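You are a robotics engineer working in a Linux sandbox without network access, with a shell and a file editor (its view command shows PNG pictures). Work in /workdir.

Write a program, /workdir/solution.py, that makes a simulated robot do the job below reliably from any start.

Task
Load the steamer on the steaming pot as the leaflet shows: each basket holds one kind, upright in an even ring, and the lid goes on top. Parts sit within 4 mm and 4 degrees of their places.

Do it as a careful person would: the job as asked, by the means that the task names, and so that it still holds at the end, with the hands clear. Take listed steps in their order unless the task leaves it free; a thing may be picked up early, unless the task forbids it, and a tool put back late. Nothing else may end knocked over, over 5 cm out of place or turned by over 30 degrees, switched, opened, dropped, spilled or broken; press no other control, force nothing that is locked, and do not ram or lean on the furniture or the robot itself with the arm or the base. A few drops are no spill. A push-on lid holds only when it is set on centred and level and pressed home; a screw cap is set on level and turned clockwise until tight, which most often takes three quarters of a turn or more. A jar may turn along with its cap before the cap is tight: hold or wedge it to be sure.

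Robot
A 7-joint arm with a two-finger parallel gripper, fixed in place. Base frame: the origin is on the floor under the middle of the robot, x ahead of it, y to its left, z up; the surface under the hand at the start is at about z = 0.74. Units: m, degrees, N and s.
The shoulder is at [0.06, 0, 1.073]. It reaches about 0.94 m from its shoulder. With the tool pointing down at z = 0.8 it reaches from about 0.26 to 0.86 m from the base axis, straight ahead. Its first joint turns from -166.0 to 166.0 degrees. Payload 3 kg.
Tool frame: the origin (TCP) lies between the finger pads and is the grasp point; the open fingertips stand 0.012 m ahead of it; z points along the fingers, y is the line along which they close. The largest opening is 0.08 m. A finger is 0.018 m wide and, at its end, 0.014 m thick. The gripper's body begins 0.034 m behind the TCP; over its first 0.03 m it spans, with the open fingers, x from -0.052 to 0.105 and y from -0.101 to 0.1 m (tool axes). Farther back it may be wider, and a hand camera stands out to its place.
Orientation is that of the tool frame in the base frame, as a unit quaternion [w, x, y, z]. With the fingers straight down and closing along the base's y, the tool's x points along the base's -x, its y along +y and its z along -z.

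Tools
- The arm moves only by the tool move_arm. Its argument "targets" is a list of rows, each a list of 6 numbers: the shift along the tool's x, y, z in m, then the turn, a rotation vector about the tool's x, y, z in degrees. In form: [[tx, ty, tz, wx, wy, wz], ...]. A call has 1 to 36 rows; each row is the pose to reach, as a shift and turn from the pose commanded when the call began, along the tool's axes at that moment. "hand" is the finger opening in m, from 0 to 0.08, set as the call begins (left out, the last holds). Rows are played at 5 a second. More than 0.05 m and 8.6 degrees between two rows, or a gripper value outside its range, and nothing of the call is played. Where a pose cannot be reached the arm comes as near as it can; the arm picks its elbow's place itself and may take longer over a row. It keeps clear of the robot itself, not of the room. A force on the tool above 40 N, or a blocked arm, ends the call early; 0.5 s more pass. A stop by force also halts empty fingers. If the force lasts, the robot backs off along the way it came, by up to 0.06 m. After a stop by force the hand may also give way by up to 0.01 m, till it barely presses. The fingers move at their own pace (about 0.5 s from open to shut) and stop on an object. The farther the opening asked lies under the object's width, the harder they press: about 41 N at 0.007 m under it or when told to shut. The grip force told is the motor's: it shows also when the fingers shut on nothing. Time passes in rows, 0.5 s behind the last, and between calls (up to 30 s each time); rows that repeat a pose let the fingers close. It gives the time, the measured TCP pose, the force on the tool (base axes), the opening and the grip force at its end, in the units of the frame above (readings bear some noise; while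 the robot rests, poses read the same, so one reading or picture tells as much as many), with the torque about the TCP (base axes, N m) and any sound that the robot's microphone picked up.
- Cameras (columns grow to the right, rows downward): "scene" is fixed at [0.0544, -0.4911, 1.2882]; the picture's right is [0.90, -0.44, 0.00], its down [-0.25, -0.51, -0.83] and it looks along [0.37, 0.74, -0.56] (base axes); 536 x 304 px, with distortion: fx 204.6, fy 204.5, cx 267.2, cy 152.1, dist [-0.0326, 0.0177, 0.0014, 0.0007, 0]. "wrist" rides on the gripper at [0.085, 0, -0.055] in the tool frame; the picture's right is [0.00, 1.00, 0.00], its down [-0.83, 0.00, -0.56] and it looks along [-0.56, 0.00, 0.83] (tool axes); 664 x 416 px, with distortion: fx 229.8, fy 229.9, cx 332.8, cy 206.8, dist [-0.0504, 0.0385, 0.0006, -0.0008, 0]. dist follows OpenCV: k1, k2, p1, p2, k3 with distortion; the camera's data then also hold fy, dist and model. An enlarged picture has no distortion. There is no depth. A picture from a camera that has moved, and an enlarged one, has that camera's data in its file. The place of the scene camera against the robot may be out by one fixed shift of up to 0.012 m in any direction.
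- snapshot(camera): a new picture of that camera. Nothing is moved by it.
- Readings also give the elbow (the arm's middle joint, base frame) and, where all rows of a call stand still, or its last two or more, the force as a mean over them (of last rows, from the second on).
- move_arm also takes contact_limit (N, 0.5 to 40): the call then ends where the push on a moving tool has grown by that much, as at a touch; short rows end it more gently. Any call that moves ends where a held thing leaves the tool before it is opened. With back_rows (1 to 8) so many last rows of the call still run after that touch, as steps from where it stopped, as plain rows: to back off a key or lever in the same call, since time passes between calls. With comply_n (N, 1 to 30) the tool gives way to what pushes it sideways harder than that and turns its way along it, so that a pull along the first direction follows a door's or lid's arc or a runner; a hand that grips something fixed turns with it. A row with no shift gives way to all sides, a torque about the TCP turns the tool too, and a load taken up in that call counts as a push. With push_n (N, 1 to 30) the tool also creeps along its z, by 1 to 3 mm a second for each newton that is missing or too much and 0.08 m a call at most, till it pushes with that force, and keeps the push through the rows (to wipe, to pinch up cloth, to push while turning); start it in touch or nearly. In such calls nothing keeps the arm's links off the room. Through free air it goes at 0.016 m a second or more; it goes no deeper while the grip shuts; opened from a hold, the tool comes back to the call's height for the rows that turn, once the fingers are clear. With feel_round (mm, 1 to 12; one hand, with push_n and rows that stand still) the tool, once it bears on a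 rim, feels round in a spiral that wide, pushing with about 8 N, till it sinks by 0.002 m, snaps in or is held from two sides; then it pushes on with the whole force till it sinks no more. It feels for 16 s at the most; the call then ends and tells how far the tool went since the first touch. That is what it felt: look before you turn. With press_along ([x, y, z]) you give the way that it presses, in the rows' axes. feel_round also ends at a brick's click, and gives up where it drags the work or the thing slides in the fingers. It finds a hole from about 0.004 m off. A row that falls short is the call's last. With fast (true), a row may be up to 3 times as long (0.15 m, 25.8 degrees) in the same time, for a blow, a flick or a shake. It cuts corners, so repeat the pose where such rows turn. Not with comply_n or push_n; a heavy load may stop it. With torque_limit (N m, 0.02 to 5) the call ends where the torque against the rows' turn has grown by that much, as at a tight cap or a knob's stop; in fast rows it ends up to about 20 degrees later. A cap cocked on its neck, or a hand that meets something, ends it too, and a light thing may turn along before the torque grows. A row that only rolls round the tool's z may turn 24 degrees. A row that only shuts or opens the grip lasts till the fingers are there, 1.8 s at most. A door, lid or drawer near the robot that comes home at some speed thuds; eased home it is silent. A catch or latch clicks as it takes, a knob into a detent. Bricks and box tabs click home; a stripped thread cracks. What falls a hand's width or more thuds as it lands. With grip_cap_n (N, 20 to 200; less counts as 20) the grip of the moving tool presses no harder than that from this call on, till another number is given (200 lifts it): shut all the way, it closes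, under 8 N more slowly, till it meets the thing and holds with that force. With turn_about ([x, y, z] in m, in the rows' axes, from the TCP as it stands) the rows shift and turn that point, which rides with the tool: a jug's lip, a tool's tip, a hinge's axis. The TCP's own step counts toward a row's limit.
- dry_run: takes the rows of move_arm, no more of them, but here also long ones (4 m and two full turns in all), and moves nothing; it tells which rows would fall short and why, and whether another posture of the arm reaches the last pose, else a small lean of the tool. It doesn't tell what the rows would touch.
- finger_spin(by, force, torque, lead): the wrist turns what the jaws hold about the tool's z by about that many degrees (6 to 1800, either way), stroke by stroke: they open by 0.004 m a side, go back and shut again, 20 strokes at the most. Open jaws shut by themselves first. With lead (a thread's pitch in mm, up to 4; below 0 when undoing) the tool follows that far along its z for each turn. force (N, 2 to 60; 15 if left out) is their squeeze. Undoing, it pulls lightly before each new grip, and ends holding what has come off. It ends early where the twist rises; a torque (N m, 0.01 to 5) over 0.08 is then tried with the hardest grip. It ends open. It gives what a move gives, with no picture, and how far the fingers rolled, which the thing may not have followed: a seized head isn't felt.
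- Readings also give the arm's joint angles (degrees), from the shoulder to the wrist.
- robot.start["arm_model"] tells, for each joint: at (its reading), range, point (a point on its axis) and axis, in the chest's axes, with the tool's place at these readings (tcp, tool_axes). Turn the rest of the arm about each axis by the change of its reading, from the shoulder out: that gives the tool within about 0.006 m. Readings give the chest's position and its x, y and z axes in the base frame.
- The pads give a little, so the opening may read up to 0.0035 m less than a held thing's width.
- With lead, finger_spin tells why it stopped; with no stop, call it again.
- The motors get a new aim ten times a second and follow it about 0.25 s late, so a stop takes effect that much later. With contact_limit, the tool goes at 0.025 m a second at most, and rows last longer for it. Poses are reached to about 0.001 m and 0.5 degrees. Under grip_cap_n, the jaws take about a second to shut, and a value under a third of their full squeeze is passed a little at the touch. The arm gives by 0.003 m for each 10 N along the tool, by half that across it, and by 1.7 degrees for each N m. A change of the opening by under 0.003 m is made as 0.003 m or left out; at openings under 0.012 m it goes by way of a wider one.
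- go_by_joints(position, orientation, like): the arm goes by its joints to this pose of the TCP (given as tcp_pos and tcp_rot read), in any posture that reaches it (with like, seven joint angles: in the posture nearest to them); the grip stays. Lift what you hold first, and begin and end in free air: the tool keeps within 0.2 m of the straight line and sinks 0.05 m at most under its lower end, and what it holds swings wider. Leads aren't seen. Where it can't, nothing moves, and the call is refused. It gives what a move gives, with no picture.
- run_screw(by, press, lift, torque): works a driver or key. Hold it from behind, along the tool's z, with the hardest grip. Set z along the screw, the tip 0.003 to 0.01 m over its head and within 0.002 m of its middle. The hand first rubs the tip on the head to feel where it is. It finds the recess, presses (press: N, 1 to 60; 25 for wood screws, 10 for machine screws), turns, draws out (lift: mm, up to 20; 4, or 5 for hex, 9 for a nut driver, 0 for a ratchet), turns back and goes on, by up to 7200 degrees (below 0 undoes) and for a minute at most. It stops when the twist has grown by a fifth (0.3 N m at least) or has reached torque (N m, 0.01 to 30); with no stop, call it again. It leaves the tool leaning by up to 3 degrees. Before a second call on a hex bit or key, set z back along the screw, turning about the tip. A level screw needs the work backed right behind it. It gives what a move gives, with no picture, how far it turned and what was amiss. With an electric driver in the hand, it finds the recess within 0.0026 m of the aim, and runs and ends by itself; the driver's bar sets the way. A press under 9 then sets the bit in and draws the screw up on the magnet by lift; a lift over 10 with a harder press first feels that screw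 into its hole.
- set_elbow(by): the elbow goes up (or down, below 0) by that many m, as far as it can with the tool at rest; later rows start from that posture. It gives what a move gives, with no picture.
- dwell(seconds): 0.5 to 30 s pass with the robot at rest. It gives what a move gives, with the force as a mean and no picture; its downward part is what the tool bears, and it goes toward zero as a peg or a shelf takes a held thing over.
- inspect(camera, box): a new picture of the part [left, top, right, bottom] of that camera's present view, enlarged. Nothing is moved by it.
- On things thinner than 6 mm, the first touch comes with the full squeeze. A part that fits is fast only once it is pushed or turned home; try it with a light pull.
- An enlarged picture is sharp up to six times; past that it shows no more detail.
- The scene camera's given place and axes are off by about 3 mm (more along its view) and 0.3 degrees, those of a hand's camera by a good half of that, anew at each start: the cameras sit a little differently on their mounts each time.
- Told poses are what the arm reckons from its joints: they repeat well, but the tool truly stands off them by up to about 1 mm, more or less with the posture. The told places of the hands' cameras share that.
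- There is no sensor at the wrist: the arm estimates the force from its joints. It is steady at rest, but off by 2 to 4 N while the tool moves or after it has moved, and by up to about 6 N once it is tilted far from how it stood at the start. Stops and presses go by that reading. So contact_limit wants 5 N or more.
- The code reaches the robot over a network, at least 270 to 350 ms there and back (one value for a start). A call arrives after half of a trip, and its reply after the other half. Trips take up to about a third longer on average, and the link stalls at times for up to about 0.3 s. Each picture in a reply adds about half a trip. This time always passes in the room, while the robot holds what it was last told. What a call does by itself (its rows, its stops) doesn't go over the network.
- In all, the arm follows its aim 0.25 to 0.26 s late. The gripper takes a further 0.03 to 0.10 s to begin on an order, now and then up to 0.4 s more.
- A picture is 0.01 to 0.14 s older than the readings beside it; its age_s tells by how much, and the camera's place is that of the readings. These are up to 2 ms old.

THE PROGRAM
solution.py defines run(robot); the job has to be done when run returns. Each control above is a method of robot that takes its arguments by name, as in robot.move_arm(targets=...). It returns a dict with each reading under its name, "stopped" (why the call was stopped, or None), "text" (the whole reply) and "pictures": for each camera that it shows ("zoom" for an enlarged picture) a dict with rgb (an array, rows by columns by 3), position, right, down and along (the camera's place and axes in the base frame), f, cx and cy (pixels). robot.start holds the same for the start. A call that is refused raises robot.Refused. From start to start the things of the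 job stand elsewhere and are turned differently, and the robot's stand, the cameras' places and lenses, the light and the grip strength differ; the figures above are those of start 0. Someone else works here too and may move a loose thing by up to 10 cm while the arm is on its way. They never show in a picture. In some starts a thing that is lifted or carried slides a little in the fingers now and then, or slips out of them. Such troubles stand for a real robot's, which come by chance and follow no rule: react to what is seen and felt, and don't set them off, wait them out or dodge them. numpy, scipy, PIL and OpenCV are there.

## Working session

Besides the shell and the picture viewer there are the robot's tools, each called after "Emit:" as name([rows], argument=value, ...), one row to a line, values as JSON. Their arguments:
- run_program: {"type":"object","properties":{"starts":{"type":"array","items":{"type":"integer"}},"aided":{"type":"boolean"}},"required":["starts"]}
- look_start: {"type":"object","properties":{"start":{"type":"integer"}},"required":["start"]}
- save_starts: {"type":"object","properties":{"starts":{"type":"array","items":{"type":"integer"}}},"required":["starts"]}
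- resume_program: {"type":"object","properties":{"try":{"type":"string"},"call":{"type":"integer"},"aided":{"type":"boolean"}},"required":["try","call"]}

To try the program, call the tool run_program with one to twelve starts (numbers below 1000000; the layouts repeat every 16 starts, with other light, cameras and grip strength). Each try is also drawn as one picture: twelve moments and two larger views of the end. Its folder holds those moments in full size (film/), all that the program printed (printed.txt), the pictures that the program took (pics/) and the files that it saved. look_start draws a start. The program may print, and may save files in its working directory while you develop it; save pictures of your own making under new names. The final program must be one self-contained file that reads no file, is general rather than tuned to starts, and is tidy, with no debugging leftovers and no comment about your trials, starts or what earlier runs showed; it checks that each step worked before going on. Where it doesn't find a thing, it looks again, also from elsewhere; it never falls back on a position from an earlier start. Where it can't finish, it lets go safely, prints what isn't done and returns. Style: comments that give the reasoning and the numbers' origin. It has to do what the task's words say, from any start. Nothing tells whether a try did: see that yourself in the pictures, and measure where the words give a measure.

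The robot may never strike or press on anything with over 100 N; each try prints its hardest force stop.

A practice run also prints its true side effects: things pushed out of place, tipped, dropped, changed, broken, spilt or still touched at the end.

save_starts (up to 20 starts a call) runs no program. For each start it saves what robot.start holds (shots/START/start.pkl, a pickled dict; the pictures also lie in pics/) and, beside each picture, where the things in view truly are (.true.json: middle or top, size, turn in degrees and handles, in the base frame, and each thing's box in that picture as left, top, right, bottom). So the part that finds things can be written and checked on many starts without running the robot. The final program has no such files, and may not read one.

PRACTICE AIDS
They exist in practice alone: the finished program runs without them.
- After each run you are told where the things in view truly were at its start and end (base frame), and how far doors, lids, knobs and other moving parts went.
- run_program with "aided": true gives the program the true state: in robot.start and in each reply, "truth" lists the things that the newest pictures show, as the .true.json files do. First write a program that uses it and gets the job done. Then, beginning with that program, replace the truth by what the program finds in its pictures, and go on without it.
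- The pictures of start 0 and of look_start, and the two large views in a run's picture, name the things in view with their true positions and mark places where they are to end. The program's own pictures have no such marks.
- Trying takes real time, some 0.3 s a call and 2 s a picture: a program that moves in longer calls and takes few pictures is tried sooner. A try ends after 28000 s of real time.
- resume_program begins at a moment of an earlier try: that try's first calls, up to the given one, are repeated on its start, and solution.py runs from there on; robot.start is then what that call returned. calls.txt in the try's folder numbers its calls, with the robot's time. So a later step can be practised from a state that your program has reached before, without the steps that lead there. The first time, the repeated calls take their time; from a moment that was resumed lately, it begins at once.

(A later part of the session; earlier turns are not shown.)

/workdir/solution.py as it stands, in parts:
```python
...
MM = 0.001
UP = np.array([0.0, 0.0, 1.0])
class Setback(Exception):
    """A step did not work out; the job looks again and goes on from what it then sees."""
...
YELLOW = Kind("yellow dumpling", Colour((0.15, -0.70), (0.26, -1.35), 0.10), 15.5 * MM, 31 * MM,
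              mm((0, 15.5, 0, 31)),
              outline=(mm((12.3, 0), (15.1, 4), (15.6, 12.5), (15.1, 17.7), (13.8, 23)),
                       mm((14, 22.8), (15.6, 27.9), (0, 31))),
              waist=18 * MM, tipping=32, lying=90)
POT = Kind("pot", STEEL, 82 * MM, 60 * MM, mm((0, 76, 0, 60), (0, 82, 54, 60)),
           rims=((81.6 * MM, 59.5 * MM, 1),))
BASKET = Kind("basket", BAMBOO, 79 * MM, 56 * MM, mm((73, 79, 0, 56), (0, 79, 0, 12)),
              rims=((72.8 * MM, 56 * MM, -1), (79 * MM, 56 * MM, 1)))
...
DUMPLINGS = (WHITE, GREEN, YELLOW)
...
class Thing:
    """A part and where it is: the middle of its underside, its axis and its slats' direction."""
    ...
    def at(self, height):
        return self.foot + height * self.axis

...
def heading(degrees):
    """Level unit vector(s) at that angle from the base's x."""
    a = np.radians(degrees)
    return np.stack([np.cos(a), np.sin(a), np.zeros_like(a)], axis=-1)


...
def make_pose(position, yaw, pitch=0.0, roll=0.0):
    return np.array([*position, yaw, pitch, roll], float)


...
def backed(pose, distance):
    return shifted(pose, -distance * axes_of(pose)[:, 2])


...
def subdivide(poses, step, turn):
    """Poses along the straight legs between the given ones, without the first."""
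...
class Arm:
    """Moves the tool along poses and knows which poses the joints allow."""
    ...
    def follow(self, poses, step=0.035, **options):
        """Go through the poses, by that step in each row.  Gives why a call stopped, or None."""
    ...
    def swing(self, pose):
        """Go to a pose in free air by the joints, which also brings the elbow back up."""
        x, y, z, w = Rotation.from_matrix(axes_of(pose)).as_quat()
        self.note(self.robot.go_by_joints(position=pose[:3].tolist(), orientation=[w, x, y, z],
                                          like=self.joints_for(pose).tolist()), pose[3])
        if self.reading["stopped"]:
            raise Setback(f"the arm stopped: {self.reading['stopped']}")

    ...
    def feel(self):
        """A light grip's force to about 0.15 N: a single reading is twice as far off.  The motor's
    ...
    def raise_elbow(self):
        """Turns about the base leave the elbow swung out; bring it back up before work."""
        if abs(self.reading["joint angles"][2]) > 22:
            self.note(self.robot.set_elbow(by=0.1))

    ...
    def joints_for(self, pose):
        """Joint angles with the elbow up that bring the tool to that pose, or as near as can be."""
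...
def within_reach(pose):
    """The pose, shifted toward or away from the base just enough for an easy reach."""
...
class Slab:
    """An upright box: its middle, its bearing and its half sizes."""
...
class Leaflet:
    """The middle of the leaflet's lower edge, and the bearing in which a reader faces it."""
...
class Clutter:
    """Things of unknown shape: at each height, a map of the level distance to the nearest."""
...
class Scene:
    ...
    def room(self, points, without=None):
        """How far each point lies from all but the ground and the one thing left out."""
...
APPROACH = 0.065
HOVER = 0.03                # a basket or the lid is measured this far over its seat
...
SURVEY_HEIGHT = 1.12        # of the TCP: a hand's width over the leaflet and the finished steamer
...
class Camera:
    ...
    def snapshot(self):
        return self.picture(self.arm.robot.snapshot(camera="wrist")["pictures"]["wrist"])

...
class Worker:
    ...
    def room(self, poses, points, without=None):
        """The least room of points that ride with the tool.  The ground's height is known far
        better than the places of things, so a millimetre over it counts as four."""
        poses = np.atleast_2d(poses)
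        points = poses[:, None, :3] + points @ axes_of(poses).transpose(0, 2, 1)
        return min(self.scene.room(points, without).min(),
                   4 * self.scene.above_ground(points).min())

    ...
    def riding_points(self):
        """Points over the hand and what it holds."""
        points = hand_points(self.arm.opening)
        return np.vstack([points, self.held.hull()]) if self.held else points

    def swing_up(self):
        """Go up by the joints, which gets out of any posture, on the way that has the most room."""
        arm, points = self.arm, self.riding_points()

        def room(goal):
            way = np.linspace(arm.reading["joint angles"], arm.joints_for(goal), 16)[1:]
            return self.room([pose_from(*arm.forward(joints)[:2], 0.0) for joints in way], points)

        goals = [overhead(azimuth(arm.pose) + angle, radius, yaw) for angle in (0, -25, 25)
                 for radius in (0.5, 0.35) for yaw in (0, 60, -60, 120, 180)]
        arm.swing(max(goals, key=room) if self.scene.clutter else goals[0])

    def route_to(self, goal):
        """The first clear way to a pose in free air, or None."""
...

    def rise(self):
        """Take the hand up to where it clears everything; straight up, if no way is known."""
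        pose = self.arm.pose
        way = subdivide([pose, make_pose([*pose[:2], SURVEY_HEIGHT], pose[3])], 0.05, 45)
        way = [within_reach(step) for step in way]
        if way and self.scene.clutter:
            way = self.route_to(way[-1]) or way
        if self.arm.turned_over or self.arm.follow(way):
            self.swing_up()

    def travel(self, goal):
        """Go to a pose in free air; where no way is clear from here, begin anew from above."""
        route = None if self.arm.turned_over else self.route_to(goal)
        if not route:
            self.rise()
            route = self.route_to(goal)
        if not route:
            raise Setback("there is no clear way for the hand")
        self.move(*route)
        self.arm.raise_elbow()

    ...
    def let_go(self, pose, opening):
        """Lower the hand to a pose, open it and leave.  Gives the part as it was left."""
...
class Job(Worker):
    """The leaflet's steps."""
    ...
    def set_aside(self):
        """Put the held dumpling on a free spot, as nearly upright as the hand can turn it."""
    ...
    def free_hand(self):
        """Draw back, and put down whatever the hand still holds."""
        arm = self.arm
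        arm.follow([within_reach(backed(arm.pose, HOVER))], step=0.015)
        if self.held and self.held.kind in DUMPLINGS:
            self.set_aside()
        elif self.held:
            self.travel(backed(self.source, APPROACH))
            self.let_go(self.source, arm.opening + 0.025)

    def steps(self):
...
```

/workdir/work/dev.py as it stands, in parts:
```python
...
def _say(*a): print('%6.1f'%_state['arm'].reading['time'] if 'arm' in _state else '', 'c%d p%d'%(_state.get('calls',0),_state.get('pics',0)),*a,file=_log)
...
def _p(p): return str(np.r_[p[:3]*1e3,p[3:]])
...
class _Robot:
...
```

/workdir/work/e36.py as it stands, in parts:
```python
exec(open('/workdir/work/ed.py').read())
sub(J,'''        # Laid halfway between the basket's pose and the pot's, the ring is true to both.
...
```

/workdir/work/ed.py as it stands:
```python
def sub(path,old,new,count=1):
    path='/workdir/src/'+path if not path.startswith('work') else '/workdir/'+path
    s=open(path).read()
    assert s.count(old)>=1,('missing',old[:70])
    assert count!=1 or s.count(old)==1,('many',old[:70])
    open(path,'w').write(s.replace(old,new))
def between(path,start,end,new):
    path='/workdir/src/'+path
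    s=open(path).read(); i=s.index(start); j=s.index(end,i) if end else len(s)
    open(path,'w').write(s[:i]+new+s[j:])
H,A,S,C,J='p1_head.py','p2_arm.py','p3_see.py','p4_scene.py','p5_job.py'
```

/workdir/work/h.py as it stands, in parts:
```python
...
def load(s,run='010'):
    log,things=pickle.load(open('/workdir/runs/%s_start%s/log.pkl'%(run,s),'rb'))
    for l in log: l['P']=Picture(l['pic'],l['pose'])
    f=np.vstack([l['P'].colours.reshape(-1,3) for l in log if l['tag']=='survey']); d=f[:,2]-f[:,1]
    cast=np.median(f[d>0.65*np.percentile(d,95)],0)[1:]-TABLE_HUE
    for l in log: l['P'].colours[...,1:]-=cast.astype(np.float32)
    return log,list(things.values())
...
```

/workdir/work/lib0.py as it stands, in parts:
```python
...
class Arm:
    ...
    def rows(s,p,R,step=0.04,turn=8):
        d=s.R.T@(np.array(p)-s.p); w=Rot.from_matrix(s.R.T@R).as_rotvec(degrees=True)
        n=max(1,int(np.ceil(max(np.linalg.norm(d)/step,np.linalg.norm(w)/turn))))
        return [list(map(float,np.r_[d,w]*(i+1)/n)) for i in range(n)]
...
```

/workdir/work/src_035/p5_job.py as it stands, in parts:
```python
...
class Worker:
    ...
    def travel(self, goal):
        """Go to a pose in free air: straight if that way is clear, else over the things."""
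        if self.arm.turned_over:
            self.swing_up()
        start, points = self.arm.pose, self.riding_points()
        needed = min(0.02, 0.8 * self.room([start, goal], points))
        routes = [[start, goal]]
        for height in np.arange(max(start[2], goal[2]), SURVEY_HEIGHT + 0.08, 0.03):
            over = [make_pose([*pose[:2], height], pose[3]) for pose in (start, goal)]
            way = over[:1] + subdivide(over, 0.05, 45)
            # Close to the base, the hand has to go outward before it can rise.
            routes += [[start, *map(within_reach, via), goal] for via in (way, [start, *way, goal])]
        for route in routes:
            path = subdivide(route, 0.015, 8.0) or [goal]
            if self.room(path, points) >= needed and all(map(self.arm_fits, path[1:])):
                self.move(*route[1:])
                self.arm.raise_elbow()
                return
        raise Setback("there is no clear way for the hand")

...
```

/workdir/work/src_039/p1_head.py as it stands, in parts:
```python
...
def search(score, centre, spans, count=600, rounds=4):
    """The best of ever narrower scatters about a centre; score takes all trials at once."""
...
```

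```bash
cd /workdir && python3 - <<'E'
exec(open('work/ed.py').read())
sub(J,'''        """Go up by the joints, which gets out of any posture, on the way that has the most room."""
''','''        """Go up by the joints, which gets out of a cramped posture, where there is the most room."""
''')
sub(J,'''        arm.swing(max(goals, key=room) if self.scene.clutter else goals[0])
''','''        for goal in sorted(goals, key=room, reverse=True) if self.scene.clutter else goals:
            with contextlib.suppress(arm.robot.Refused):
                return arm.swing(goal)
        raise Setback("the arm finds no way up")
''')
sub(J,'''        """Take the hand up to where it clears everything; straight up, if no way is known."""
''','''        """Take the hand up to where it clears everything; straight up, if no way is known.
        Levelling the hand on the way mostly unwinds a wrist that has turned over."""
''')
sub(J,'''        if self.arm.turned_over or self.arm.follow(way):
''','''        if self.arm.follow(way) or self.arm.turned_over:
''')
sub(J,'''        """Draw back, and put down whatever the hand still holds."""
        arm = self.arm
        arm.follow([within_reach(backed(arm.pose, HOVER))], step=0.015)
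        if self.held and self.held.kind in DUMPLINGS:
            self.set_aside()
        elif self.held:
            self.travel(backed(self.source, APPROACH))
            self.let_go(self.source, arm.opening + 0.025)
''','''        """Draw back and put down what the hand holds: on a free spot, or else where it was."""
        arm = self.arm
        arm.follow([within_reach(backed(arm.pose, HOVER))], step=0.015)
        small = self.held and self.held.kind in DUMPLINGS
        if small:
            with contextlib.suppress(Setback):
                self.set_aside()
        if self.held:
            self.travel(backed(self.source, APPROACH))
            self.let_go(self.source, arm.opening + (8 if small else 25) * MM)
''')
E
awk 'length>100{print FILENAME": "FNR}' src/*.py
cat > work/x10.py <<'E'

def run(robot):
    rb=_Robot(robot); rb.start=dict(robot.start,pictures=robot.snapshot(camera="wrist")["pictures"]); job=Job(rb); arm=job.arm
    _say('pose',_p(arm.pose),'J',arm.reading['joint angles'],arm.turned_over)
    try:
        job.rise()
        _say('risen',_p(arm.pose),'J',arm.reading['joint angles'],arm.turned_over,arm.reading['grip_force'],arm.opening)
        arm.raise_elbow()
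        _say('elbow',_p(arm.pose),'J',arm.reading['joint angles'],arm.turned_over,arm.reading['grip_force'],arm.opening)
    except Exception: _say(_tb.format_exc())
    print(open('dev.txt').read()[-1500:])
E
cat src/p*.py work/dev.py work/x10.py > solution.py; head -3 runs/034_start59/calls.txt; tail -4 runs/034_start59/calls.txt; sed -n 626,632p runs/025_start59/calls.txt
```

```text
src/p5_job.py: 189
1 1.1 s move_arm
2 2.5 s move_arm
3 5.0 s go_by_joints
628 1154.5 s inspect
629 1156.4 s move_arm
630 1156.7 s snapshot
631 1165.1 s go_by_joints
626 1153.2 s move_arm
627 1154.2 s set_elbow
628 1154.5 s inspect
629 1156.4 s move_arm
630 1157.4 s move_arm
631 1158.4 s move_arm
632 1159.4 s move_arm
```

Emit:
resume_program(try="039_start86", call=667)

```text
start 86: the program ran to its end; ended at 1188 s after 4 calls; force stops 0; side effects: st open0 on the floor; picture: runs/041_start86/film.png
truly, at the start (base frame, m): steaming pot middle [0.461, 0.425, 0.77], turned -46.0 degrees; bamboo basket middle [0.364, 0.612, 0.768], turned -45.0 degrees; white bun middle [0.757, 0.427, 0.756], turned 63.0 degrees; white bun middle [0.622, 0.193, 0.766], turned 75.0 degrees; white bun middle [0.433, 0.173, 0.756], turned 60.0 degrees; white bun middle [0.332, 0.325, 0.756], turned -114.0 degrees; bamboo basket middle [0.23, 0.746, 0.768], turned -5.0 degrees; round green dumpling middle [0.672, 0.105, 0.764], turned 130.0 degrees; round green dumpling middle [0.551, 0.226, 0.764], turned -179.0 degrees; round green dumpling middle [0.488, 0.13, 0.754], turned 76.0 degrees; round green dumpling middle [0.851, 0.329, 0.754], turned 141.0 degrees; bamboo basket middle [0.249, 0.468, 0.768], turned 45.0 degrees; open yellow dumpling middle [0.537, 0.371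, 0.755], turned -135.0 degrees; open yellow dumpling middle [0.498, 0.26, 0.765], turned 54.0 degrees; open yellow dumpling middle [0.356, 0.218, 0.755], turned 150.0 degrees; open yellow dumpling middle [0.454, 0.235, 0.765], turned 60.0 degrees
truly, at the end (base frame, m): steaming pot middle [0.461, 0.425, 0.77], turned -46.0 degrees; bamboo basket middle [0.462, 0.426, 0.82], turned -46.0 degrees; bamboo basket middle [0.461, 0.427, 0.916], turned -46.0 degrees; bamboo basket middle [0.461, 0.428, 0.868], turned -44.0 degrees; open yellow dumpling middle [0.432, -0.238, 0.016], turned -95.0 degrees; open yellow dumpling middle [0.712, 0.239, 0.765], turned 51.0 degrees; open yellow dumpling middle [0.356, 0.218, 0.755], turned 150.0 degrees; open yellow dumpling middle [0.454, 0.235, 0.765], turned 60.0 degrees; open yellow dumpling middle [0.77, 0.098, 0.755], turned 149.0 degrees; bamboo lid middle [0.069, 0.618, 0.769], turned -45.0 degrees; square board middle [0.633, 0.23, 0.745], turned -45.0 degrees
1180.5 c0 p0 pose [559.9  23.5 817.8   2.1 -25.    0. ] J [19.0, 24.5, -5.8, 129.6, 120.7, -3.1, -109.1] True
1180.5 c1 p0 stopped stopped in row 4: the held thing left the tool; the commande F 0.1 gap 0.0292
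1180.5 c1 p0 SOUND 'tion: [0.0001, 0.0, 1.073]\nchest axes: [[1.0, 0.0, 0.0], [0.0, 1.0, -0.0001], [0.0, 0.0001, 1.0]]\nheard: thud\nstopped in row 4: the held thing left the tool; the commanded pose is now the measured one'
1183.2 c2 p0 SOUND " -0.0799, 1.3879]\njoints allow a turn about the tool's z of: [110.0, -250.0]\nchest position: [0.0002, -0.0001, 1.073]\nchest axes: [[1.0, 0.0, -0.0001], [0.0, 1.0, 0.0], [0.0001, 0.0, 1.0]]\nheard: thud"
1186.4 c2 p0 risen [ 560.1   23.2 1120.1    2.1    0.2    0. ] J [63.5, -18.5, -55.4, 122.0, -16.1, 69.7, 13.3] False 0.1 0.0292
1187.8 c3 p0 elbow [ 560.    23.3 1120.1    2.1    0.2    0.1] J [55.7, -15.5, -48.9, 122.1, -12.4, 68.9, 10.4] False 0.1 0.0292
```

Emit:
resume_program(try="025_start59", call=629)

```text
start 59: the program ran to its end; ended at 1163 s after 3 calls; force stops 0; side effects: none; picture: runs/042_start59/film.png
truly, at the start (base frame, m): steaming pot middle [0.465, 0.346, 0.77], turned -42.0 degrees; bamboo basket middle [0.369, 0.533, 0.768], turned -47.0 degrees; white bun middle [0.787, 0.053, 0.756], turned -165.0 degrees; white bun middle [0.687, 0.116, 0.766], turned -88.0 degrees; white bun middle [0.568, 0.13, 0.766], turned -9.0 degrees; white bun middle [0.655, 0.038, 0.766], turned -8.0 degrees; bamboo basket middle [0.29, 0.743, 0.768], turned 69.0 degrees; round green dumpling middle [0.823, 0.315, 0.754], turned -84.0 degrees; round green dumpling middle [0.343, 0.235, 0.754], turned 103.0 degrees; round green dumpling middle [0.81, 0.126, 0.759], turned 179.0 degrees; round green dumpling middle [0.679, 0.253, 0.764], turned 145.0 degrees; bamboo basket middle [0.231, 0.414, 0.768], turned 42.0 degrees; open yellow dumpling middle [0.75, 0.299, 0.755], turned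 -56.0 degrees; open yellow dumpling middle [0.708, -0.051, 0.755], turned 179.0 degrees; open yellow dumpling middle [0.396, 0.182, 0.755], turned 5.0 degrees; open yellow dumpling middle [0.536, -0.006, 0.755], turned 131.0 degrees
truly, at the end (base frame, m): steaming pot middle [0.465, 0.346, 0.77], turned -42.0 degrees; bamboo basket middle [0.465, 0.345, 0.82], turned -42.0 degrees; bamboo basket middle [0.465, 0.346, 0.916], turned 138.0 degrees; round green dumpling middle [0.425, 0.343, 0.867], turned -51.0 degrees; round green dumpling middle [0.461, 0.387, 0.867], turned -88.0 degrees; round green dumpling middle [0.506, 0.35, 0.867], turned -166.0 degrees; bamboo basket middle [0.465, 0.346, 0.868], turned -41.0 degrees; open yellow dumpling middle [0.481, 0.383, 0.915], turned 51.0 degrees; open yellow dumpling middle [0.429, 0.325, 0.915], turned -58.0 degrees; open yellow dumpling middle [0.419, 0.124, 0.755], turned 12.0 degrees; open yellow dumpling middle [0.433, 0.373, 0.915], turned -178.0 degrees; open yellow dumpling middle [0.505, 0.341, 0.915], turned 10.0 degrees; bamboo lid middle [0.112, 0.579, 0.769], turned -32.0 degrees; square board middle [0.633, 0.159, 0.745], turned -45.0 degrees
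1156.4 c0 p0 pose [393.4 107.3 823.8  27.5  -0.8  -0.3] J [62.1, 30.4, -55.2, 137.9, -130.4, -32.9, 119.2] True
1157.8 c1 p0 STOP it fell short goal [ 393.4  107.3 1120.    27.5    0.     0. ] at [392.8 106.8 827.7  27.7  -1.3  -0.1] [62.3, 29.3, -55.7, 138.5, -130.8, -32.6, 118.9] [0.4, -0.9, -1.2] 'out of reach, approached as far as the arm can: row 1 (row 1: joint 6, 7 at its end (1 is at the shoulder); short by 0.021 m and 0.0 degrees)'
1162.5 c2 p0 risen [ 536.1  152.7 1119.6   17.5   22.2   -0.2] J [19.6, 4.3, -1.8, 103.4, 0.0, 94.5, 0.1] False 0.1 0.0434
1162.5 c2 p0 elbow [ 536.1  152.7 1119.6   17.5   22.2   -0.2] J [19.6, 4.3, -1.8, 103.4, 0.0, 94.5, 0.1] False 0.1 0.0434
```

```bash
cd /workdir; cat runs/041_start86/calls.txt | tail -8; cat runs/041_start86/dev.txt | cut -c1-600; echo; cat runs/040_start86/printed.txt; tail -8 runs/040_start86/calls.txt; ls runs/041_start86/film runs/040_start86/film; awk 'length>100{print FILENAME": "FNR": "$0}' src/*.py
```

```text
664 1175.9 s dwell
665 1177.2 s dwell
666 1178.7 s dwell
667 1180.5 s move_arm
668 1180.8 s snapshot
669 1183.2 s move_arm
670 1186.4 s move_arm
671 1187.8 s set_elbow
1180.5 c0 p0 pose [559.9  23.5 817.8   2.1 -25.    0. ] J [19.0, 24.5, -5.8, 129.6, 120.7, -3.1, -109.1] True
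1180.5 c1 p0 stopped stopped in row 4: the held thing left the tool; the commande F 0.1 gap 0.0292
1180.5 c1 p0 SOUND 'tion: [0.0001, 0.0, 1.073]\nchest axes: [[1.0, 0.0, 0.0], [0.0, 1.0, -0.0001], [0.0, 0.0001, 1.0]]\nheard: thud\nstopped in row 4: the held thing left the tool; the commanded pose is now the measured one'
1183.2 c2 p0 SOUND " -0.0799, 1.3879]\njoints allow a turn about the tool's z of: [110.0, -250.0]\nchest position: [0.0002, -0.0001, 1.073]\nchest axes: [[1.0, 0.0, -0.0001], [0.0, 1.0, 0.0], [0.0001, 0.0, 1.0]]\nheard: thud"
1186.4 c2 p0 risen [ 560.1   23.2 1120.1    2.1    0.2    0. ] J [63.5, -18.5, -55.4, 122.0, -16.1, 69.7, 13.3] False 0.1 0.0292
1187.8 c3 p0 elbow [ 560.    23.3 1120.1    2.1    0.2    0.1] J [55.7, -15.5, -48.9, 122.1, -12.4, 68.9, 10.4] False 0.1 0.0292

665 1177.2 s dwell
666 1178.7 s dwell
667 1180.5 s move_arm
668 1180.8 s snapshot
669 1182.2 s set_elbow
670 1184.9 s move_arm
671 1186.7 s move_arm
672 1189.6 s go_by_joints
runs/040_start86/film:
00_0s.png
01_36s.png
02_88s.png
03_130s.png
04_188s.png
05_262s.png
06_413s.png
07_588s.png
08_769s.png
09_898s.png
10_1051s.png
11_1190s.png

runs/041_start86/film:
00_1179s.png
01_1179s.png
02_1179s.png
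03_1179s.png
04_1179s.png
05_1179s.png
06_1188s.png
07_1188s.png
08_1188s.png
09_1188s.png
10_1188s.png
11_1188s.png
src/p5_job.py: 189:         """Go up by the joints, which gets out of a cramped posture, where there is the most room."""
```

View /workdir/runs/041_start86/film.png

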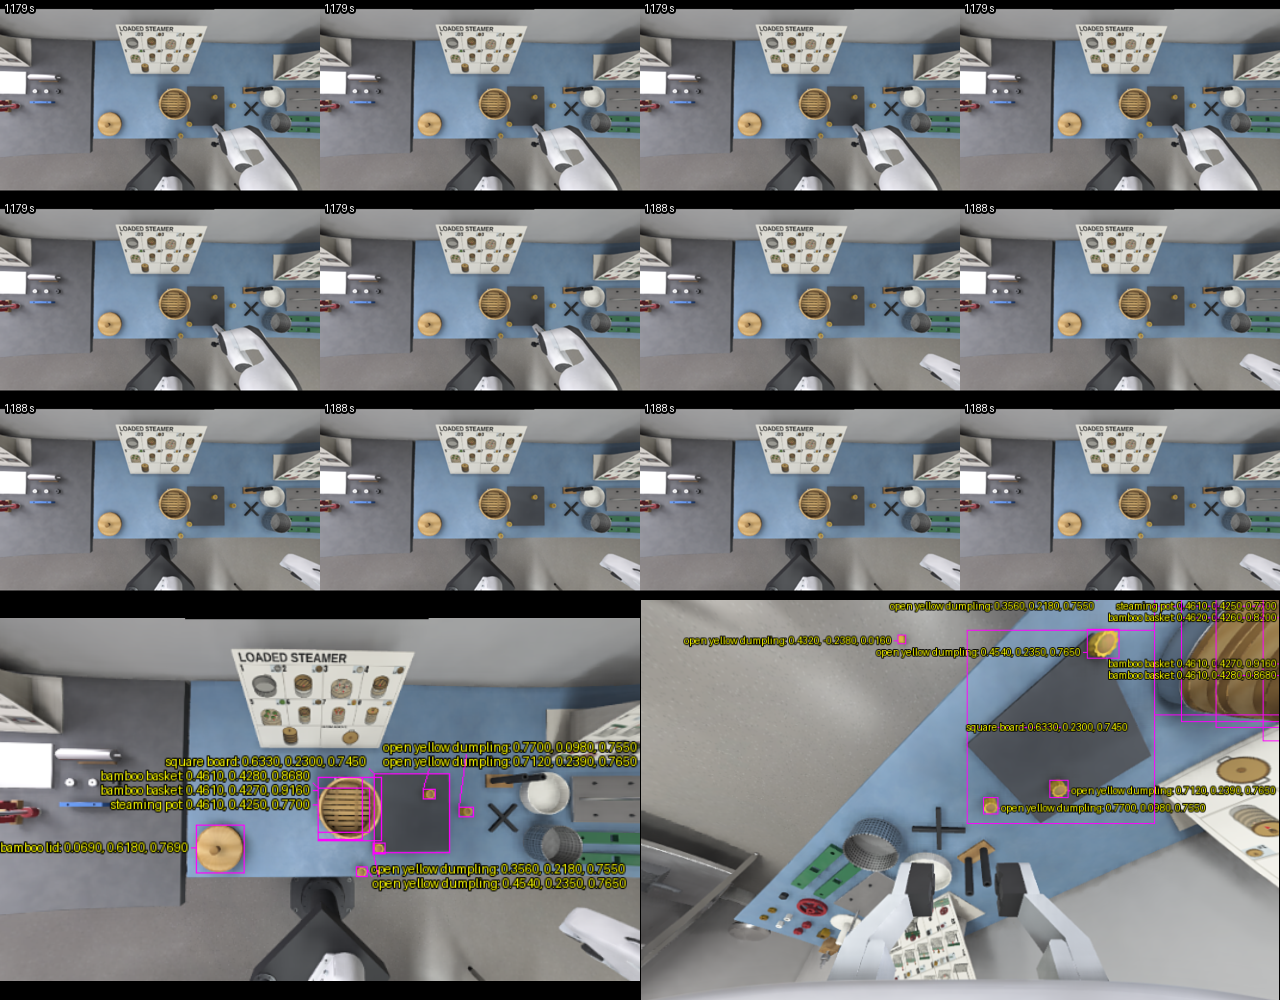

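```bash
cd /workdir && python3 - <<'E'
exec(open('work/ed.py').read())
sub(J,'''        """Go up by the joints, which gets out of a cramped posture, where there is the most room."""
''','''        """Get out of a cramped posture by the joints, on the way up that has the most room."""
''')
E
cat > work/x11.py <<'E'

def run(robot):
    rb=_Robot(robot); rb.start=dict(robot.start,pictures=robot.snapshot(camera="wrist")["pictures"]); job=Job(rb); arm=job.arm
    robot.inspect(camera="wrist",box=[230,170,430,370])
    _say('pose',_p(arm.pose),'J',arm.reading['joint angles'],arm.turned_over,'feel %.2f'%arm.feel(),arm.opening)
    try:
        pose=arm.pose
        way = subdivide([pose, make_pose([*pose[:2], SURVEY_HEIGHT], pose[3])], 0.035, 45)
        for p in way:
            why=arm.follow([p],step=0.01)
            _say(why,_p(arm.pose),'J',arm.reading['joint angles'],'feel %.2f'%arm.feel(),arm.opening)
        robot.inspect(camera="wrist",box=[230,170,430,370])
    except Exception: _say(_tb.format_exc())
    print(open('dev.txt').read()[-2500:])
E
cat src/p*.py work/dev.py work/x11.py > solution.py; sed -n 636,667p runs/039_start86/calls.txt | tr '\n' ';'
```

```text
636 1122.4 s move_arm;637 1124.2 s move_arm;638 1126.1 s move_arm;639 1126.5 s inspect;640 1131.6 s move_arm;641 1132.0 s inspect;642 1134.5 s move_arm;643 1134.8 s inspect;644 1140.5 s move_arm;645 1140.8 s inspect;646 1145.4 s move_arm;647 1145.8 s inspect;648 1149.5 s move_arm;649 1149.8 s inspect;650 1152.0 s move_arm;651 1156.7 s move_arm;652 1157.1 s inspect;653 1160.8 s move_arm;654 1161.1 s inspect;655 1162.7 s move_arm;656 1164.2 s move_arm;657 1165.6 s dwell;658 1166.9 s dwell;659 1168.3 s dwell;660 1169.6 s dwell;661 1171.2 s move_arm;662 1173.1 s move_arm;663 1174.5 s dwell;664 1175.9 s dwell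;665 1177.2 s dwell;666 1178.7 s dwell;667 1180.5 s move_arm;
```

Emit:
resume_program(try="039_start86", call=667)

```text
start 86: the program ran to its end; ended at 1249 s after 52 calls; force stops 0; side effects: st open0 is still touched; picture: runs/043_start86/film.png
truly, at the start (base frame, m): steaming pot middle [0.461, 0.425, 0.77], turned -46.0 degrees; bamboo basket middle [0.364, 0.612, 0.768], turned -45.0 degrees; white bun middle [0.757, 0.427, 0.756], turned 63.0 degrees; white bun middle [0.622, 0.193, 0.766], turned 75.0 degrees; white bun middle [0.433, 0.173, 0.756], turned 60.0 degrees; white bun middle [0.332, 0.325, 0.756], turned -114.0 degrees; bamboo basket middle [0.23, 0.746, 0.768], turned -5.0 degrees; round green dumpling middle [0.672, 0.105, 0.764], turned 130.0 degrees; round green dumpling middle [0.551, 0.226, 0.764], turned -179.0 degrees; round green dumpling middle [0.488, 0.13, 0.754], turned 76.0 degrees; round green dumpling middle [0.851, 0.329, 0.754], turned 141.0 degrees; bamboo basket middle [0.249, 0.468, 0.768], turned 45.0 degrees; open yellow dumpling middle [0.537, 0.371, 0.755], turned -135.0 degrees; open yellow dumpling middle [0.498, 0.26, 0.765], turned 54.0 degrees; open yellow dumpling middle [0.356, 0.218, 0.755], turned 150.0 degrees; open yellow dumpling middle [0.454, 0.235, 0.765], turned 60.0 degrees
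truly, at the end (base frame, m): steaming pot middle [0.461, 0.425, 0.77], turned -46.0 degrees; bamboo basket middle [0.461, 0.427, 0.916], turned -46.0 degrees; bamboo basket middle [0.461, 0.428, 0.868], turned -44.0 degrees; open yellow dumpling middle [0.555, 0.024, 0.93], turned -96.0 degrees; open yellow dumpling middle [0.712, 0.239, 0.765], turned 51.0 degrees; open yellow dumpling middle [0.356, 0.218, 0.755], turned 150.0 degrees; open yellow dumpling middle [0.454, 0.235, 0.765], turned 60.0 degrees; open yellow dumpling middle [0.77, 0.098, 0.755], turned 149.0 degrees; bamboo lid middle [0.069, 0.618, 0.769], turned -45.0 degrees; square board middle [0.633, 0.23, 0.745], turned -45.0 degrees; cross trivet middle [0.859, -0.025, 0.746], turned 0.0 degrees; long sleeve middle [0.928, 0.098, 0.803], turned -45.0 degrees; long sleeve middle [0.967, 0.058, 0.803], turned -45.0 degrees; peg board middle [0.948, 0.078, 0.755], turned -45.0 degrees; strainer cup middle [0.898, -0.191, 0.77], turned -45.0 degrees
0.009 m and 1.0 degrees)'
1215.3 c24 p0 it fell short [559.7  24.1 926.    2.  -16.2  -0. ] J [-15.0, 21.0, 22.9, 112.3, 163.4, -33.0, -163.8] feel 2.85 0.0296
1216.4 c25 p0 STOP it fell short goal [560.   23.4 985.6   2.  -11.1   0. ] at [559.7  23.8 927.1   2.1 -16.2  -0.1] [-15.0, 20.9, 23.0, 112.3, 163.4, -33.1, -163.9] [-0.9, -2.0, -1.9] 'out of reach, approached as far as the arm can: row 1 (row 1: joint 5, 6 at its end (1 is at the shoulder); short by 0.008 m and 1.0 degrees)'
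1221.9 c29 p0 it fell short [559.7  23.8 927.1   2.1 -16.2  -0.1] J [-15.0, 20.9, 23.0, 112.3, 163.4, -33.1, -163.9] feel 2.75 0.0296
1223.0 c30 p0 STOP it fell short goal [ 560.    23.4 1019.2    2.    -8.3    0. ] at [557.9  23.7 929.9   2.1 -16.6  -0.1] [-15.3, 20.1, 23.2, 113.0, 163.5, -32.7, -163.9] [-0.9, -2.0, -1.5] 'out of reach, approached as far as the arm can: row 1 (row 1: joint 5, 6 at its end (1 is at the shoulder); short by 0.007 m and 1.0 degrees)'
1228.4 c34 p0 it fell short [557.9  23.7 929.9   2.1 -16.6  -0.1] J [-15.3, 20.1, 23.2, 113.0, 163.5, -32.7, -163.9] feel 2.92 0.0296
1229.5 c35 p0 STOP it fell short goal [ 560.    23.4 1052.8    2.    -5.5    0. ] at [557.7  23.8 930.9   2.1 -16.6  -0.1] [-15.5, 20.0, 23.3, 112.9, 163.6, -32.9, -164.0] [-0.6, -1.6, -1.6] 'out of reach, approached as far as the arm can: row 1 (row 1: joint 5, 6 at its end (1 is at the shoulder); short by 0.008 m and 1.0 degrees)'
1234.9 c39 p0 it fell short [557.7  23.8 930.9   2.1 -16.6  -0.1] J [-15.5, 20.0, 23.3, 112.9, 163.6, -32.9, -164.0] feel 2.73 0.0296
1236.0 c40 p0 STOP it fell short goal [ 560.    23.4 1086.4    2.    -2.8    0. ] at [557.7  23.7 932.3   2.1 -16.6  -0.1] [-15.6, 19.9, 23.4, 112.9, 163.7, -33.1, -164.1] [-0.3, -1.7, -2.1] 'out of reach, approached as far as the arm can: row 1 (row 1: joint 5, 6 at its end (1 is at the shoulder); short by 0.008 m and 1.0 degrees)'
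1241.4 c44 p0 it fell short [557.7  23.7 932.3   2.1 -16.6  -0.1] J [-15.6, 19.9, 23.4, 112.9, 163.7, -33.1, -164.1] feel 2.67 0.0296
1242.5 c45 p0 STOP it fell short goal [ 560.    23.4 1120.     2.     0.     0. ] at [556.2  23.6 934.3   2.1 -16.6  -0.1] [-15.8, 19.5, 23.6, 113.1, 163.9, -33.2, -164.2] [-0.2, -1.7, -2.9] 'out of reach, approached as far as the arm can: row 1 (row 1: joint 5, 6 at its end (1 is at the shoulder); short by 0.008 m and 1.0 degrees)'
1248.0 c49 p0 it fell short [556.2  23.6 934.3   2.1 -16.6  -0.1] J [-15.8, 19.5, 23.6, 113.1, 163.9, -33.2, -164.2] feel 2.80 0.0296
```

```bash
cd /workdir && head -8 runs/043_start86/dev.txt | cut -c1-200
cat > work/x12.py <<'E'

def run(robot):
    rb=_Robot(robot); rb.start=dict(robot.start,pictures=robot.snapshot(camera="wrist")["pictures"]); job=Job(rb); arm=job.arm
    _n=Arm.note
    def note(s,r,y=None): _n(s,r,y); _say('  ',_p(s.pose),'J',r['joint angles'],'F',r['grip_force'],r['force'],(r['stopped'] or '')[:50])
    Arm.note=note
    try: job.rise()
    except Exception: _say(_tb.format_exc())
    print(open('dev.txt').read()[-2500:])
E
cat src/p*.py work/dev.py work/x12.py > solution.py
cat > work/t40.py <<'E'
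import pickle,sys,glob
exec(''.join(open(f).read() for f in sorted(glob.glob('/workdir/src/p*.py'))))
class R: start=pickle.load(open('/workdir/runs/040_start86/st.pkl','rb'))
arm=Arm(R)
for z in (.76,.83,.92):
  for pitch in (0,-10,-25):
    print(z,pitch,[ (r,int(arm.joints_for(make_pose([r,0,z],0,pitch))[5])) for r in (.3,.34,.38,.42,.46,.5,.56,.62,.7)])
E
python3 work/t40.py
```

```text
1187.0 c4 p0 pose [559.9  23.5 817.8   2.1 -25.    0. ] J [19.0, 24.5, -5.8, 129.6, 120.7, -3.1, -109.1] True feel 2.65 0.0296
1194.4 c9 p0 None [559.8  23.1 851.4   1.9 -22.3  -0.1] J [-23.1, 25.8, 38.5, 128.1, 112.4, -20.3, -110.1] feel 2.80 0.0296
1201.4 c14 p0 None [559.9  22.9 885.2   2.  -19.2   0.1] J [-36.8, 29.7, 53.0, 121.8, 123.7, -30.8, -126.3] feel 2.65 0.0296
1208.6 c19 p0 None [560.4  24.5 918.1   2.1 -16.9  -0.1] J [-24.9, 23.3, 36.2, 114.2, 151.2, -32.6, -152.4] feel 2.88 0.0296
1209.9 c20 p0 STOP it fell short goal [560.   23.4 952.1   2.  -13.9   0. ] at [559.7  24.1 926.    2.  -16.2  -0. ] [-15.0, 21.0, 22.9, 112.3, 163.4, -33.0, -163.8] [-0.6, -1.9, -1.8] 'out of reach, 
1215.3 c24 p0 it fell short [559.7  24.1 926.    2.  -16.2  -0. ] J [-15.0, 21.0, 22.9, 112.3, 163.4, -33.0, -163.8] feel 2.85 0.0296
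1216.4 c25 p0 STOP it fell short goal [560.   23.4 985.6   2.  -11.1   0. ] at [559.7  23.8 927.1   2.1 -16.2  -0.1] [-15.0, 20.9, 23.0, 112.3, 163.4, -33.1, -163.9] [-0.9, -2.0, -1.9] 'out of reach, 
1221.9 c29 p0 it fell short [559.7  23.8 927.1   2.1 -16.2  -0.1] J [-15.0, 20.9, 23.0, 112.3, 163.4, -33.1, -163.9] feel 2.75 0.0296
0.76 0 [(0.3, -12), (0.34, -7), (0.38, -2), (0.42, 1), (0.46, 6), (0.5, 10), (0.56, 16), (0.62, 23), (0.7, 32)]
0.76 -10 [(0.3, -33), (0.34, -26), (0.38, -20), (0.42, -15), (0.46, -10), (0.5, -5), (0.56, 0), (0.62, 7), (0.7, 16)]
0.76 -25 [(0.3, -68), (0.34, -58), (0.38, -50), (0.42, -43), (0.46, -37), (0.5, -31), (0.56, -23), (0.62, -16), (0.7, -6)]
0.83 0 [(0.3, 10), (0.34, 11), (0.38, 12), (0.42, 15), (0.46, 17), (0.5, 20), (0.56, 25), (0.62, 30), (0.7, 38)]
0.83 -10 [(0.3, -7), (0.34, -6), (0.38, -3), (0.42, -1), (0.46, 1), (0.5, 4), (0.56, 9), (0.62, 15), (0.7, 22)]
0.83 -25 [(0.3, -47), (0.34, -39), (0.38, -33), (0.42, -29), (0.46, -24), (0.5, -20), (0.56, -14), (0.62, -8), (0.7, 0)]
0.92 0 [(0.3, 42), (0.34, 37), (0.38, 34), (0.42, 33), (0.46, 34), (0.5, 35), (0.56, 37), (0.62, 41), (0.7, 48)]
0.92 -10 [(0.3, 35), (0.34, 26), (0.38, 21), (0.42, 20), (0.46, 20), (0.5, 20), (0.56, 23), (0.62, 26), (0.7, 32)]
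0.92 -25 [(0.3, 28), (0.34, 4), (0.38, -1), (0.42, -3), (0.46, -3), (0.5, -2), (0.56, 0), (0.62, 3), (0.7, 9)]
```

Emit:
resume_program(try="039_start86", call=667)

```text
start 86: the program ran to its end; ended at 1185 s after 2 calls; force stops 0; side effects: st open0 is still touched; picture: runs/044_start86/film.png
truly, at the start (base frame, m): steaming pot middle [0.461, 0.425, 0.77], turned -46.0 degrees; bamboo basket middle [0.364, 0.612, 0.768], turned -45.0 degrees; white bun middle [0.757, 0.427, 0.756], turned 63.0 degrees; white bun middle [0.622, 0.193, 0.766], turned 75.0 degrees; white bun middle [0.433, 0.173, 0.756], turned 60.0 degrees; white bun middle [0.332, 0.325, 0.756], turned -114.0 degrees; bamboo basket middle [0.23, 0.746, 0.768], turned -5.0 degrees; round green dumpling middle [0.672, 0.105, 0.764], turned 130.0 degrees; round green dumpling middle [0.551, 0.226, 0.764], turned -179.0 degrees; round green dumpling middle [0.488, 0.13, 0.754], turned 76.0 degrees; round green dumpling middle [0.851, 0.329, 0.754], turned 141.0 degrees; bamboo basket middle [0.249, 0.468, 0.768], turned 45.0 degrees; open yellow dumpling middle [0.537, 0.371, 0.755], turned -135.0 degrees; open yellow dumpling middle [0.498, 0.26, 0.765], turned 54.0 degrees; open yellow dumpling middle [0.356, 0.218, 0.755], turned 150.0 degrees; open yellow dumpling middle [0.454, 0.235, 0.765], turned 60.0 degrees
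truly, at the end (base frame, m): steaming pot middle [0.461, 0.425, 0.77], turned -46.0 degrees; bamboo basket middle [0.462, 0.426, 0.82], turned -46.0 degrees; bamboo basket middle [0.461, 0.427, 0.916], turned -46.0 degrees; bamboo basket middle [0.461, 0.428, 0.868], turned -44.0 degrees; open yellow dumpling middle [0.557, 0.024, 1.116], turned -111.0 degrees; open yellow dumpling middle [0.712, 0.239, 0.765], turned 51.0 degrees; open yellow dumpling middle [0.356, 0.218, 0.755], turned 150.0 degrees; open yellow dumpling middle [0.454, 0.235, 0.765], turned 60.0 degrees; open yellow dumpling middle [0.77, 0.098, 0.755], turned 149.0 degrees; bamboo lid middle [0.069, 0.618, 0.769], turned -45.0 degrees; square board middle [0.633, 0.23, 0.745], turned -45.0 degrees
1185.3 c1 p0    [ 559.3   23.7 1119.8    1.8   -0.2   -0.1] J [65.3, -19.9, -56.7, 122.4, -17.8, 69.6, 14.8] F 3.0 [-0.3, 0.4, -2.5]
```

```bash
cd /workdir && cat > work/t41.py <<'E'
import pickle,sys,glob,re
exec(''.join(open(f).read() for f in sorted(glob.glob('/workdir/src/p*.py'))))
class R: start=pickle.load(open('/workdir/runs/040_start86/st.pkl','rb'))
arm=Arm(R); rows=[]
for f in sorted(glob.glob('/workdir/runs/0[23]*/dev.txt')):
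    for l in open(f):
        m=re.search(r'took \[([^\]]*)\].* J \[([^\]]*)\]',l)
        if m:
            p=np.array(m[1].split(),float); p[:3]/=1e3; J=np.array(m[2].split(','),float)
            rows.append((f.split('/')[-2],p,J,arm.joints_for(p)[5],arm.joints_for(backed(p,APPROACH))[5]))
print(len(rows))
for lo,hi in ((-40,-10),(-10,0),(0,5),(5,10),(10,15),(15,20),(20,30),(30,200)):
    s=[r for r in rows if lo<=r[4]<hi]
    if s: print(lo,hi,len(s),'|J5| max %.0f p90 %.0f'%(max(abs(r[2][4]) for r in s),np.percentile([abs(r[2][4]) for r in s],90)),'|J3| max %.0f'%max(abs(r[2][2]) for r in s))
for r in rows:
    if r[4]<12: print(r[0],np.round(r[1]*[1e3,1e3,1e3,1,1,1]).astype(int),'model J6 %.0f backed %.0f'%r[3:],'real',r[2][[2,4,5]])
E
python3 work/t41.py
```

```text
860
-40 -10 4 |J5| max 122 p90 119 |J3| max 48
-10 0 2 |J5| max 34 p90 32 |J3| max 26
0 5 2 |J5| max 78 p90 76 |J3| max 30
5 10 8 |J5| max 56 p90 55 |J3| max 48
10 15 57 |J5| max 82 p90 31 |J3| max 124
15 20 75 |J5| max 25 p90 18 |J3| max 45
20 30 159 |J5| max 62 p90 17 |J3| max 51
30 200 553 |J5| max 51 p90 18 |J3| max 48
020_start2 [319 217 756 138   0   0] model J6 -1 backed 12 real [-0.2  1.2 11.8]
022_start10 [408 241 763 223  15   0] model J6 -15 backed -6 real [ 11.2 -16.4  -6.5]
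022_start11 [342 234 756  -6 -10   0] model J6 -9 backed 8 real [-48.5 -32.    4.4]
023_start10 [408 241 762  43 -20   0] model J6 -24 backed -16 real [ 47.9  34.2 -17.8]
023_start10 [331 375 759  41 -10   0] model J6 -3 backed 6 real [  5.1 -24.9   6. ]
024_start45 [286 228 757 108   0   0] model J6 -3 backed 11 real [12.6 -0.1 11.2]
024_start45 [217 385 759  20 -10   0] model J6 4 backed 11 real [ -3.7 -39.   10.4]
024_start46 [331 188 756 221   0   0] model J6 -2 backed 11 real [31.2 -1.6 10.9]
025_start48 [416  46 755 -54  -5   0] model J6 1 backed 11 real [ -6.6 -22.6  10.6]
025_start50 [319 218 755 153   0   0] model J6 -1 backed 12 real [-21.2   3.2  11.5]
025_start52 [409  56 758  79  -5   0] model J6 3 backed 12 real [-30.4  29.2  13. ]
025_start52 [369 112 756  52   0   0] model J6 -2 backed 11 real [-34.2   0.5  11.1]
025_start53 [575 112 769  43 -25   0] model J6 8 backed 10 real [ 8.6 82.1  8.6]
025_start54 [588  23 759   3 -25   0] model J6 -20 backed -16 real [-12.4 113.8   0. ]
025_start55 [426 280 760  53 -10   0] model J6 -3 backed 6 real [-11.   32.4   8. ]
025_start57 [492  83 764  49 -10   0] model J6 4 backed 11 real [-9.2 38.6 12. ]
025_start57 [329 205 755 220   0   0] model J6 -1 backed 12 real [-14.7   2.8  11.8]
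025_start58 [410 243 763  45 -15   0] model J6 -15 backed -6 real [26.3 33.9 -5.9]
025_start58 [331 377 758  42 -10   0] model J6 -3 backed 6 real [ -3.3 -11.2   5.4]
025_start59 [342 236 757 178   5   0] model J6 -4 backed 9 real [ 16.1 -27.2   9.3]
025_start59 [379 257 759  49 -19   0] model J6 -25 backed -17 real [  30.  -121.7   -1.3]
035_start10 [408 241 762  43 -20   0] model J6 -24 backed -16 real [ 41.3  23.5 -17.1]
035_start53 [238 262 757  36 -10   0] model J6 -20 backed 1 real [ 29.6 -78.3   1.7]
035_start57 [492  83 763  44 -15   0] model J6 -3 backed 8 real [11.3 56.2  6.6]
035_start57 [492  80 763  49 -20   0] model J6 9 backed 11 real [31.6 72.5  5.6]
035_start57 [329 205 756 226   0   0] model J6 -1 backed 12 real [-7.4  1.5 11.7]
035_start59 [341 235 758 175  10   0] model J6 -9 backed 8 real [ 12.5 -54.3   8.8]
035_start61 [217 386 765  54  -5   0] model J6 1 backed 11 real [-2.9 -4.2 10.7]
035_start62 [330 187 756 227   0   0] model J6 -2 backed 11 real [44.6 -0.4 11.6]
035_start63 [756 -44 758  -4 -25   0] model J6 0 backed 1 real [-20.3  57.8   9.8]
035_start64 [415  46 755 130   5   0] model J6 -1 backed 10 real [  3.7 -26.1  10. ]
035_start66 [318 216 755 203   0   0] model J6 -2 backed 11 real [-24.4   3.5  11.3]
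```

```bash
cd /workdir && python3 - <<'E'
exec(open('work/ed.py').read())
sub(J,'''    def rise(self):
        """Take the hand up to where it clears everything; straight up, if no way is known.
        Levelling the hand on the way mostly unwinds a wrist that has turned over."""
''','''    def unwind(self):
        """Level the hand as low down as there is room for it; that mostly turns the wrist back."""
        pose, points = self.arm.pose, self.riding_points()
        needed = min(0.02, 0.8 * self.room(pose, points))
        for height in np.arange(pose[2] + 0.05, SURVEY_HEIGHT, 0.03):
            level = within_reach(make_pose([*pose[:2], height], pose[3]))
            if self.room(subdivide([pose, level], 0.015, 8.0), points) >= needed:
                self.arm.follow([level])
                return

    def rise(self):
        """Take the hand up to where it clears everything; straight up, if no way is known."""
''')
sub(J,'''        route = None if self.arm.turned_over else self.route_to(goal)
''','''        if self.arm.turned_over:
            self.unwind()
        route = None if self.arm.turned_over else self.route_to(goal)
''')
E
awk 'length>100{print FILENAME": "FNR": "$0}' src/*.py
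cat > work/x13.py <<'E'

def run(robot):
    rb=_Robot(robot); rb.start=dict(robot.start,pictures=robot.snapshot(camera="wrist")["pictures"]); job=Job(rb); arm=job.arm; sc=job.scene
    _n=Arm.note
    def note(s,r,y=None): _n(s,r,y); _say('  ',_p(s.pose),'J',r['joint angles'],'F',r['grip_force'],(r['stopped'] or '')[:50])
    Arm.note=note
    s86=arm.pose[0]>.5
    pot=Thing(POT,np.array([.461,.425,.74] if s86 else [.465,.346,.74]),UP,-45)
    sc.stack=[pot]+[Thing(BASKET,pot.at(.052+.048*i),UP,-45) for i in range(3)]
    sc.leaflet=Leaflet(pot.foot+.22*heading(45),45); sc.slate=Slab(np.array([.633,.23 if s86 else .159,.74]),-45,np.array([.11,.11,.01]))
    sc.clutter=Clutter(np.array([.75]),np.ones((350,550,1)))
    if s86: job.held=Thing(YELLOW,np.array([.013,0,.006]),np.array([-1.,0,0]))
    try: job.travel(make_pose([.62,.2,.85],30,40) if s86 else make_pose([.42,.124,.83],30,0))
    except Exception: _say(_tb.format_exc())
    print(open('dev.txt').read()[-2500:])
E
cat src/p*.py work/dev.py work/x13.py > solution.py
```

```text
(no output)
```

Emit:
resume_program(try="039_start86", call=667)

```text
start 86: the program ran to its end; ended at 1188 s after 4 calls; force stops 0; side effects: st open0 is still touched; picture: runs/045_start86/film.png
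truly, at the start (base frame, m): steaming pot middle [0.461, 0.425, 0.77], turned -46.0 degrees; bamboo basket middle [0.364, 0.612, 0.768], turned -45.0 degrees; white bun middle [0.757, 0.427, 0.756], turned 63.0 degrees; white bun middle [0.622, 0.193, 0.766], turned 75.0 degrees; white bun middle [0.433, 0.173, 0.756], turned 60.0 degrees; white bun middle [0.332, 0.325, 0.756], turned -114.0 degrees; bamboo basket middle [0.23, 0.746, 0.768], turned -5.0 degrees; round green dumpling middle [0.672, 0.105, 0.764], turned 130.0 degrees; round green dumpling middle [0.551, 0.226, 0.764], turned -179.0 degrees; round green dumpling middle [0.488, 0.13, 0.754], turned 76.0 degrees; round green dumpling middle [0.851, 0.329, 0.754], turned 141.0 degrees; bamboo basket middle [0.249, 0.468, 0.768], turned 45.0 degrees; open yellow dumpling middle [0.537, 0.371, 0.755], turned -135.0 degrees; open yellow dumpling middle [0.498, 0.26, 0.765], turned 54.0 degrees; open yellow dumpling middle [0.356, 0.218, 0.755], turned 150.0 degrees; open yellow dumpling middle [0.454, 0.235, 0.765], turned 60.0 degrees
truly, at the end (base frame, m): steaming pot middle [0.461, 0.425, 0.77], turned -46.0 degrees; bamboo basket middle [0.462, 0.426, 0.82], turned -46.0 degrees; bamboo basket middle [0.461, 0.427, 0.916], turned -46.0 degrees; bamboo basket middle [0.461, 0.428, 0.868], turned -44.0 degrees; open yellow dumpling middle [0.616, 0.198, 0.85], turned -102.0 degrees; open yellow dumpling middle [0.712, 0.239, 0.765], turned 51.0 degrees; open yellow dumpling middle [0.356, 0.218, 0.755], turned 150.0 degrees; open yellow dumpling middle [0.454, 0.235, 0.765], turned 60.0 degrees; open yellow dumpling middle [0.77, 0.098, 0.755], turned 149.0 degrees; bamboo lid middle [0.069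, 0.618, 0.769], turned -45.0 degrees; square board middle [0.633, 0.23, 0.745], turned -45.0 degrees; cross trivet middle [0.859, -0.025, 0.746], turned 0.0 degrees; long sleeve middle [0.967, 0.058, 0.803], turned -45.0 degrees
1183.7 c1 p0    [559.9  23.4 867.2   1.8  -0.1  -0.2] J [68.6, 28.8, -63.2, 134.9, 42.5, 39.2, -28.5] F 2.9 
1186.6 c2 p0    [619.5 199.6 850.5  30.1  39.9  -0.1] J [50.5, 59.4, -43.4, 74.0, 24.2, 98.7, -24.6] F 3.0 
1188.3 c3 p0    [619.7 199.3 850.6  29.8  39.9  -0. ] J [35.2, 51.5, -19.5, 74.8, 7.2, 95.3, -14.5] F 2.1
```

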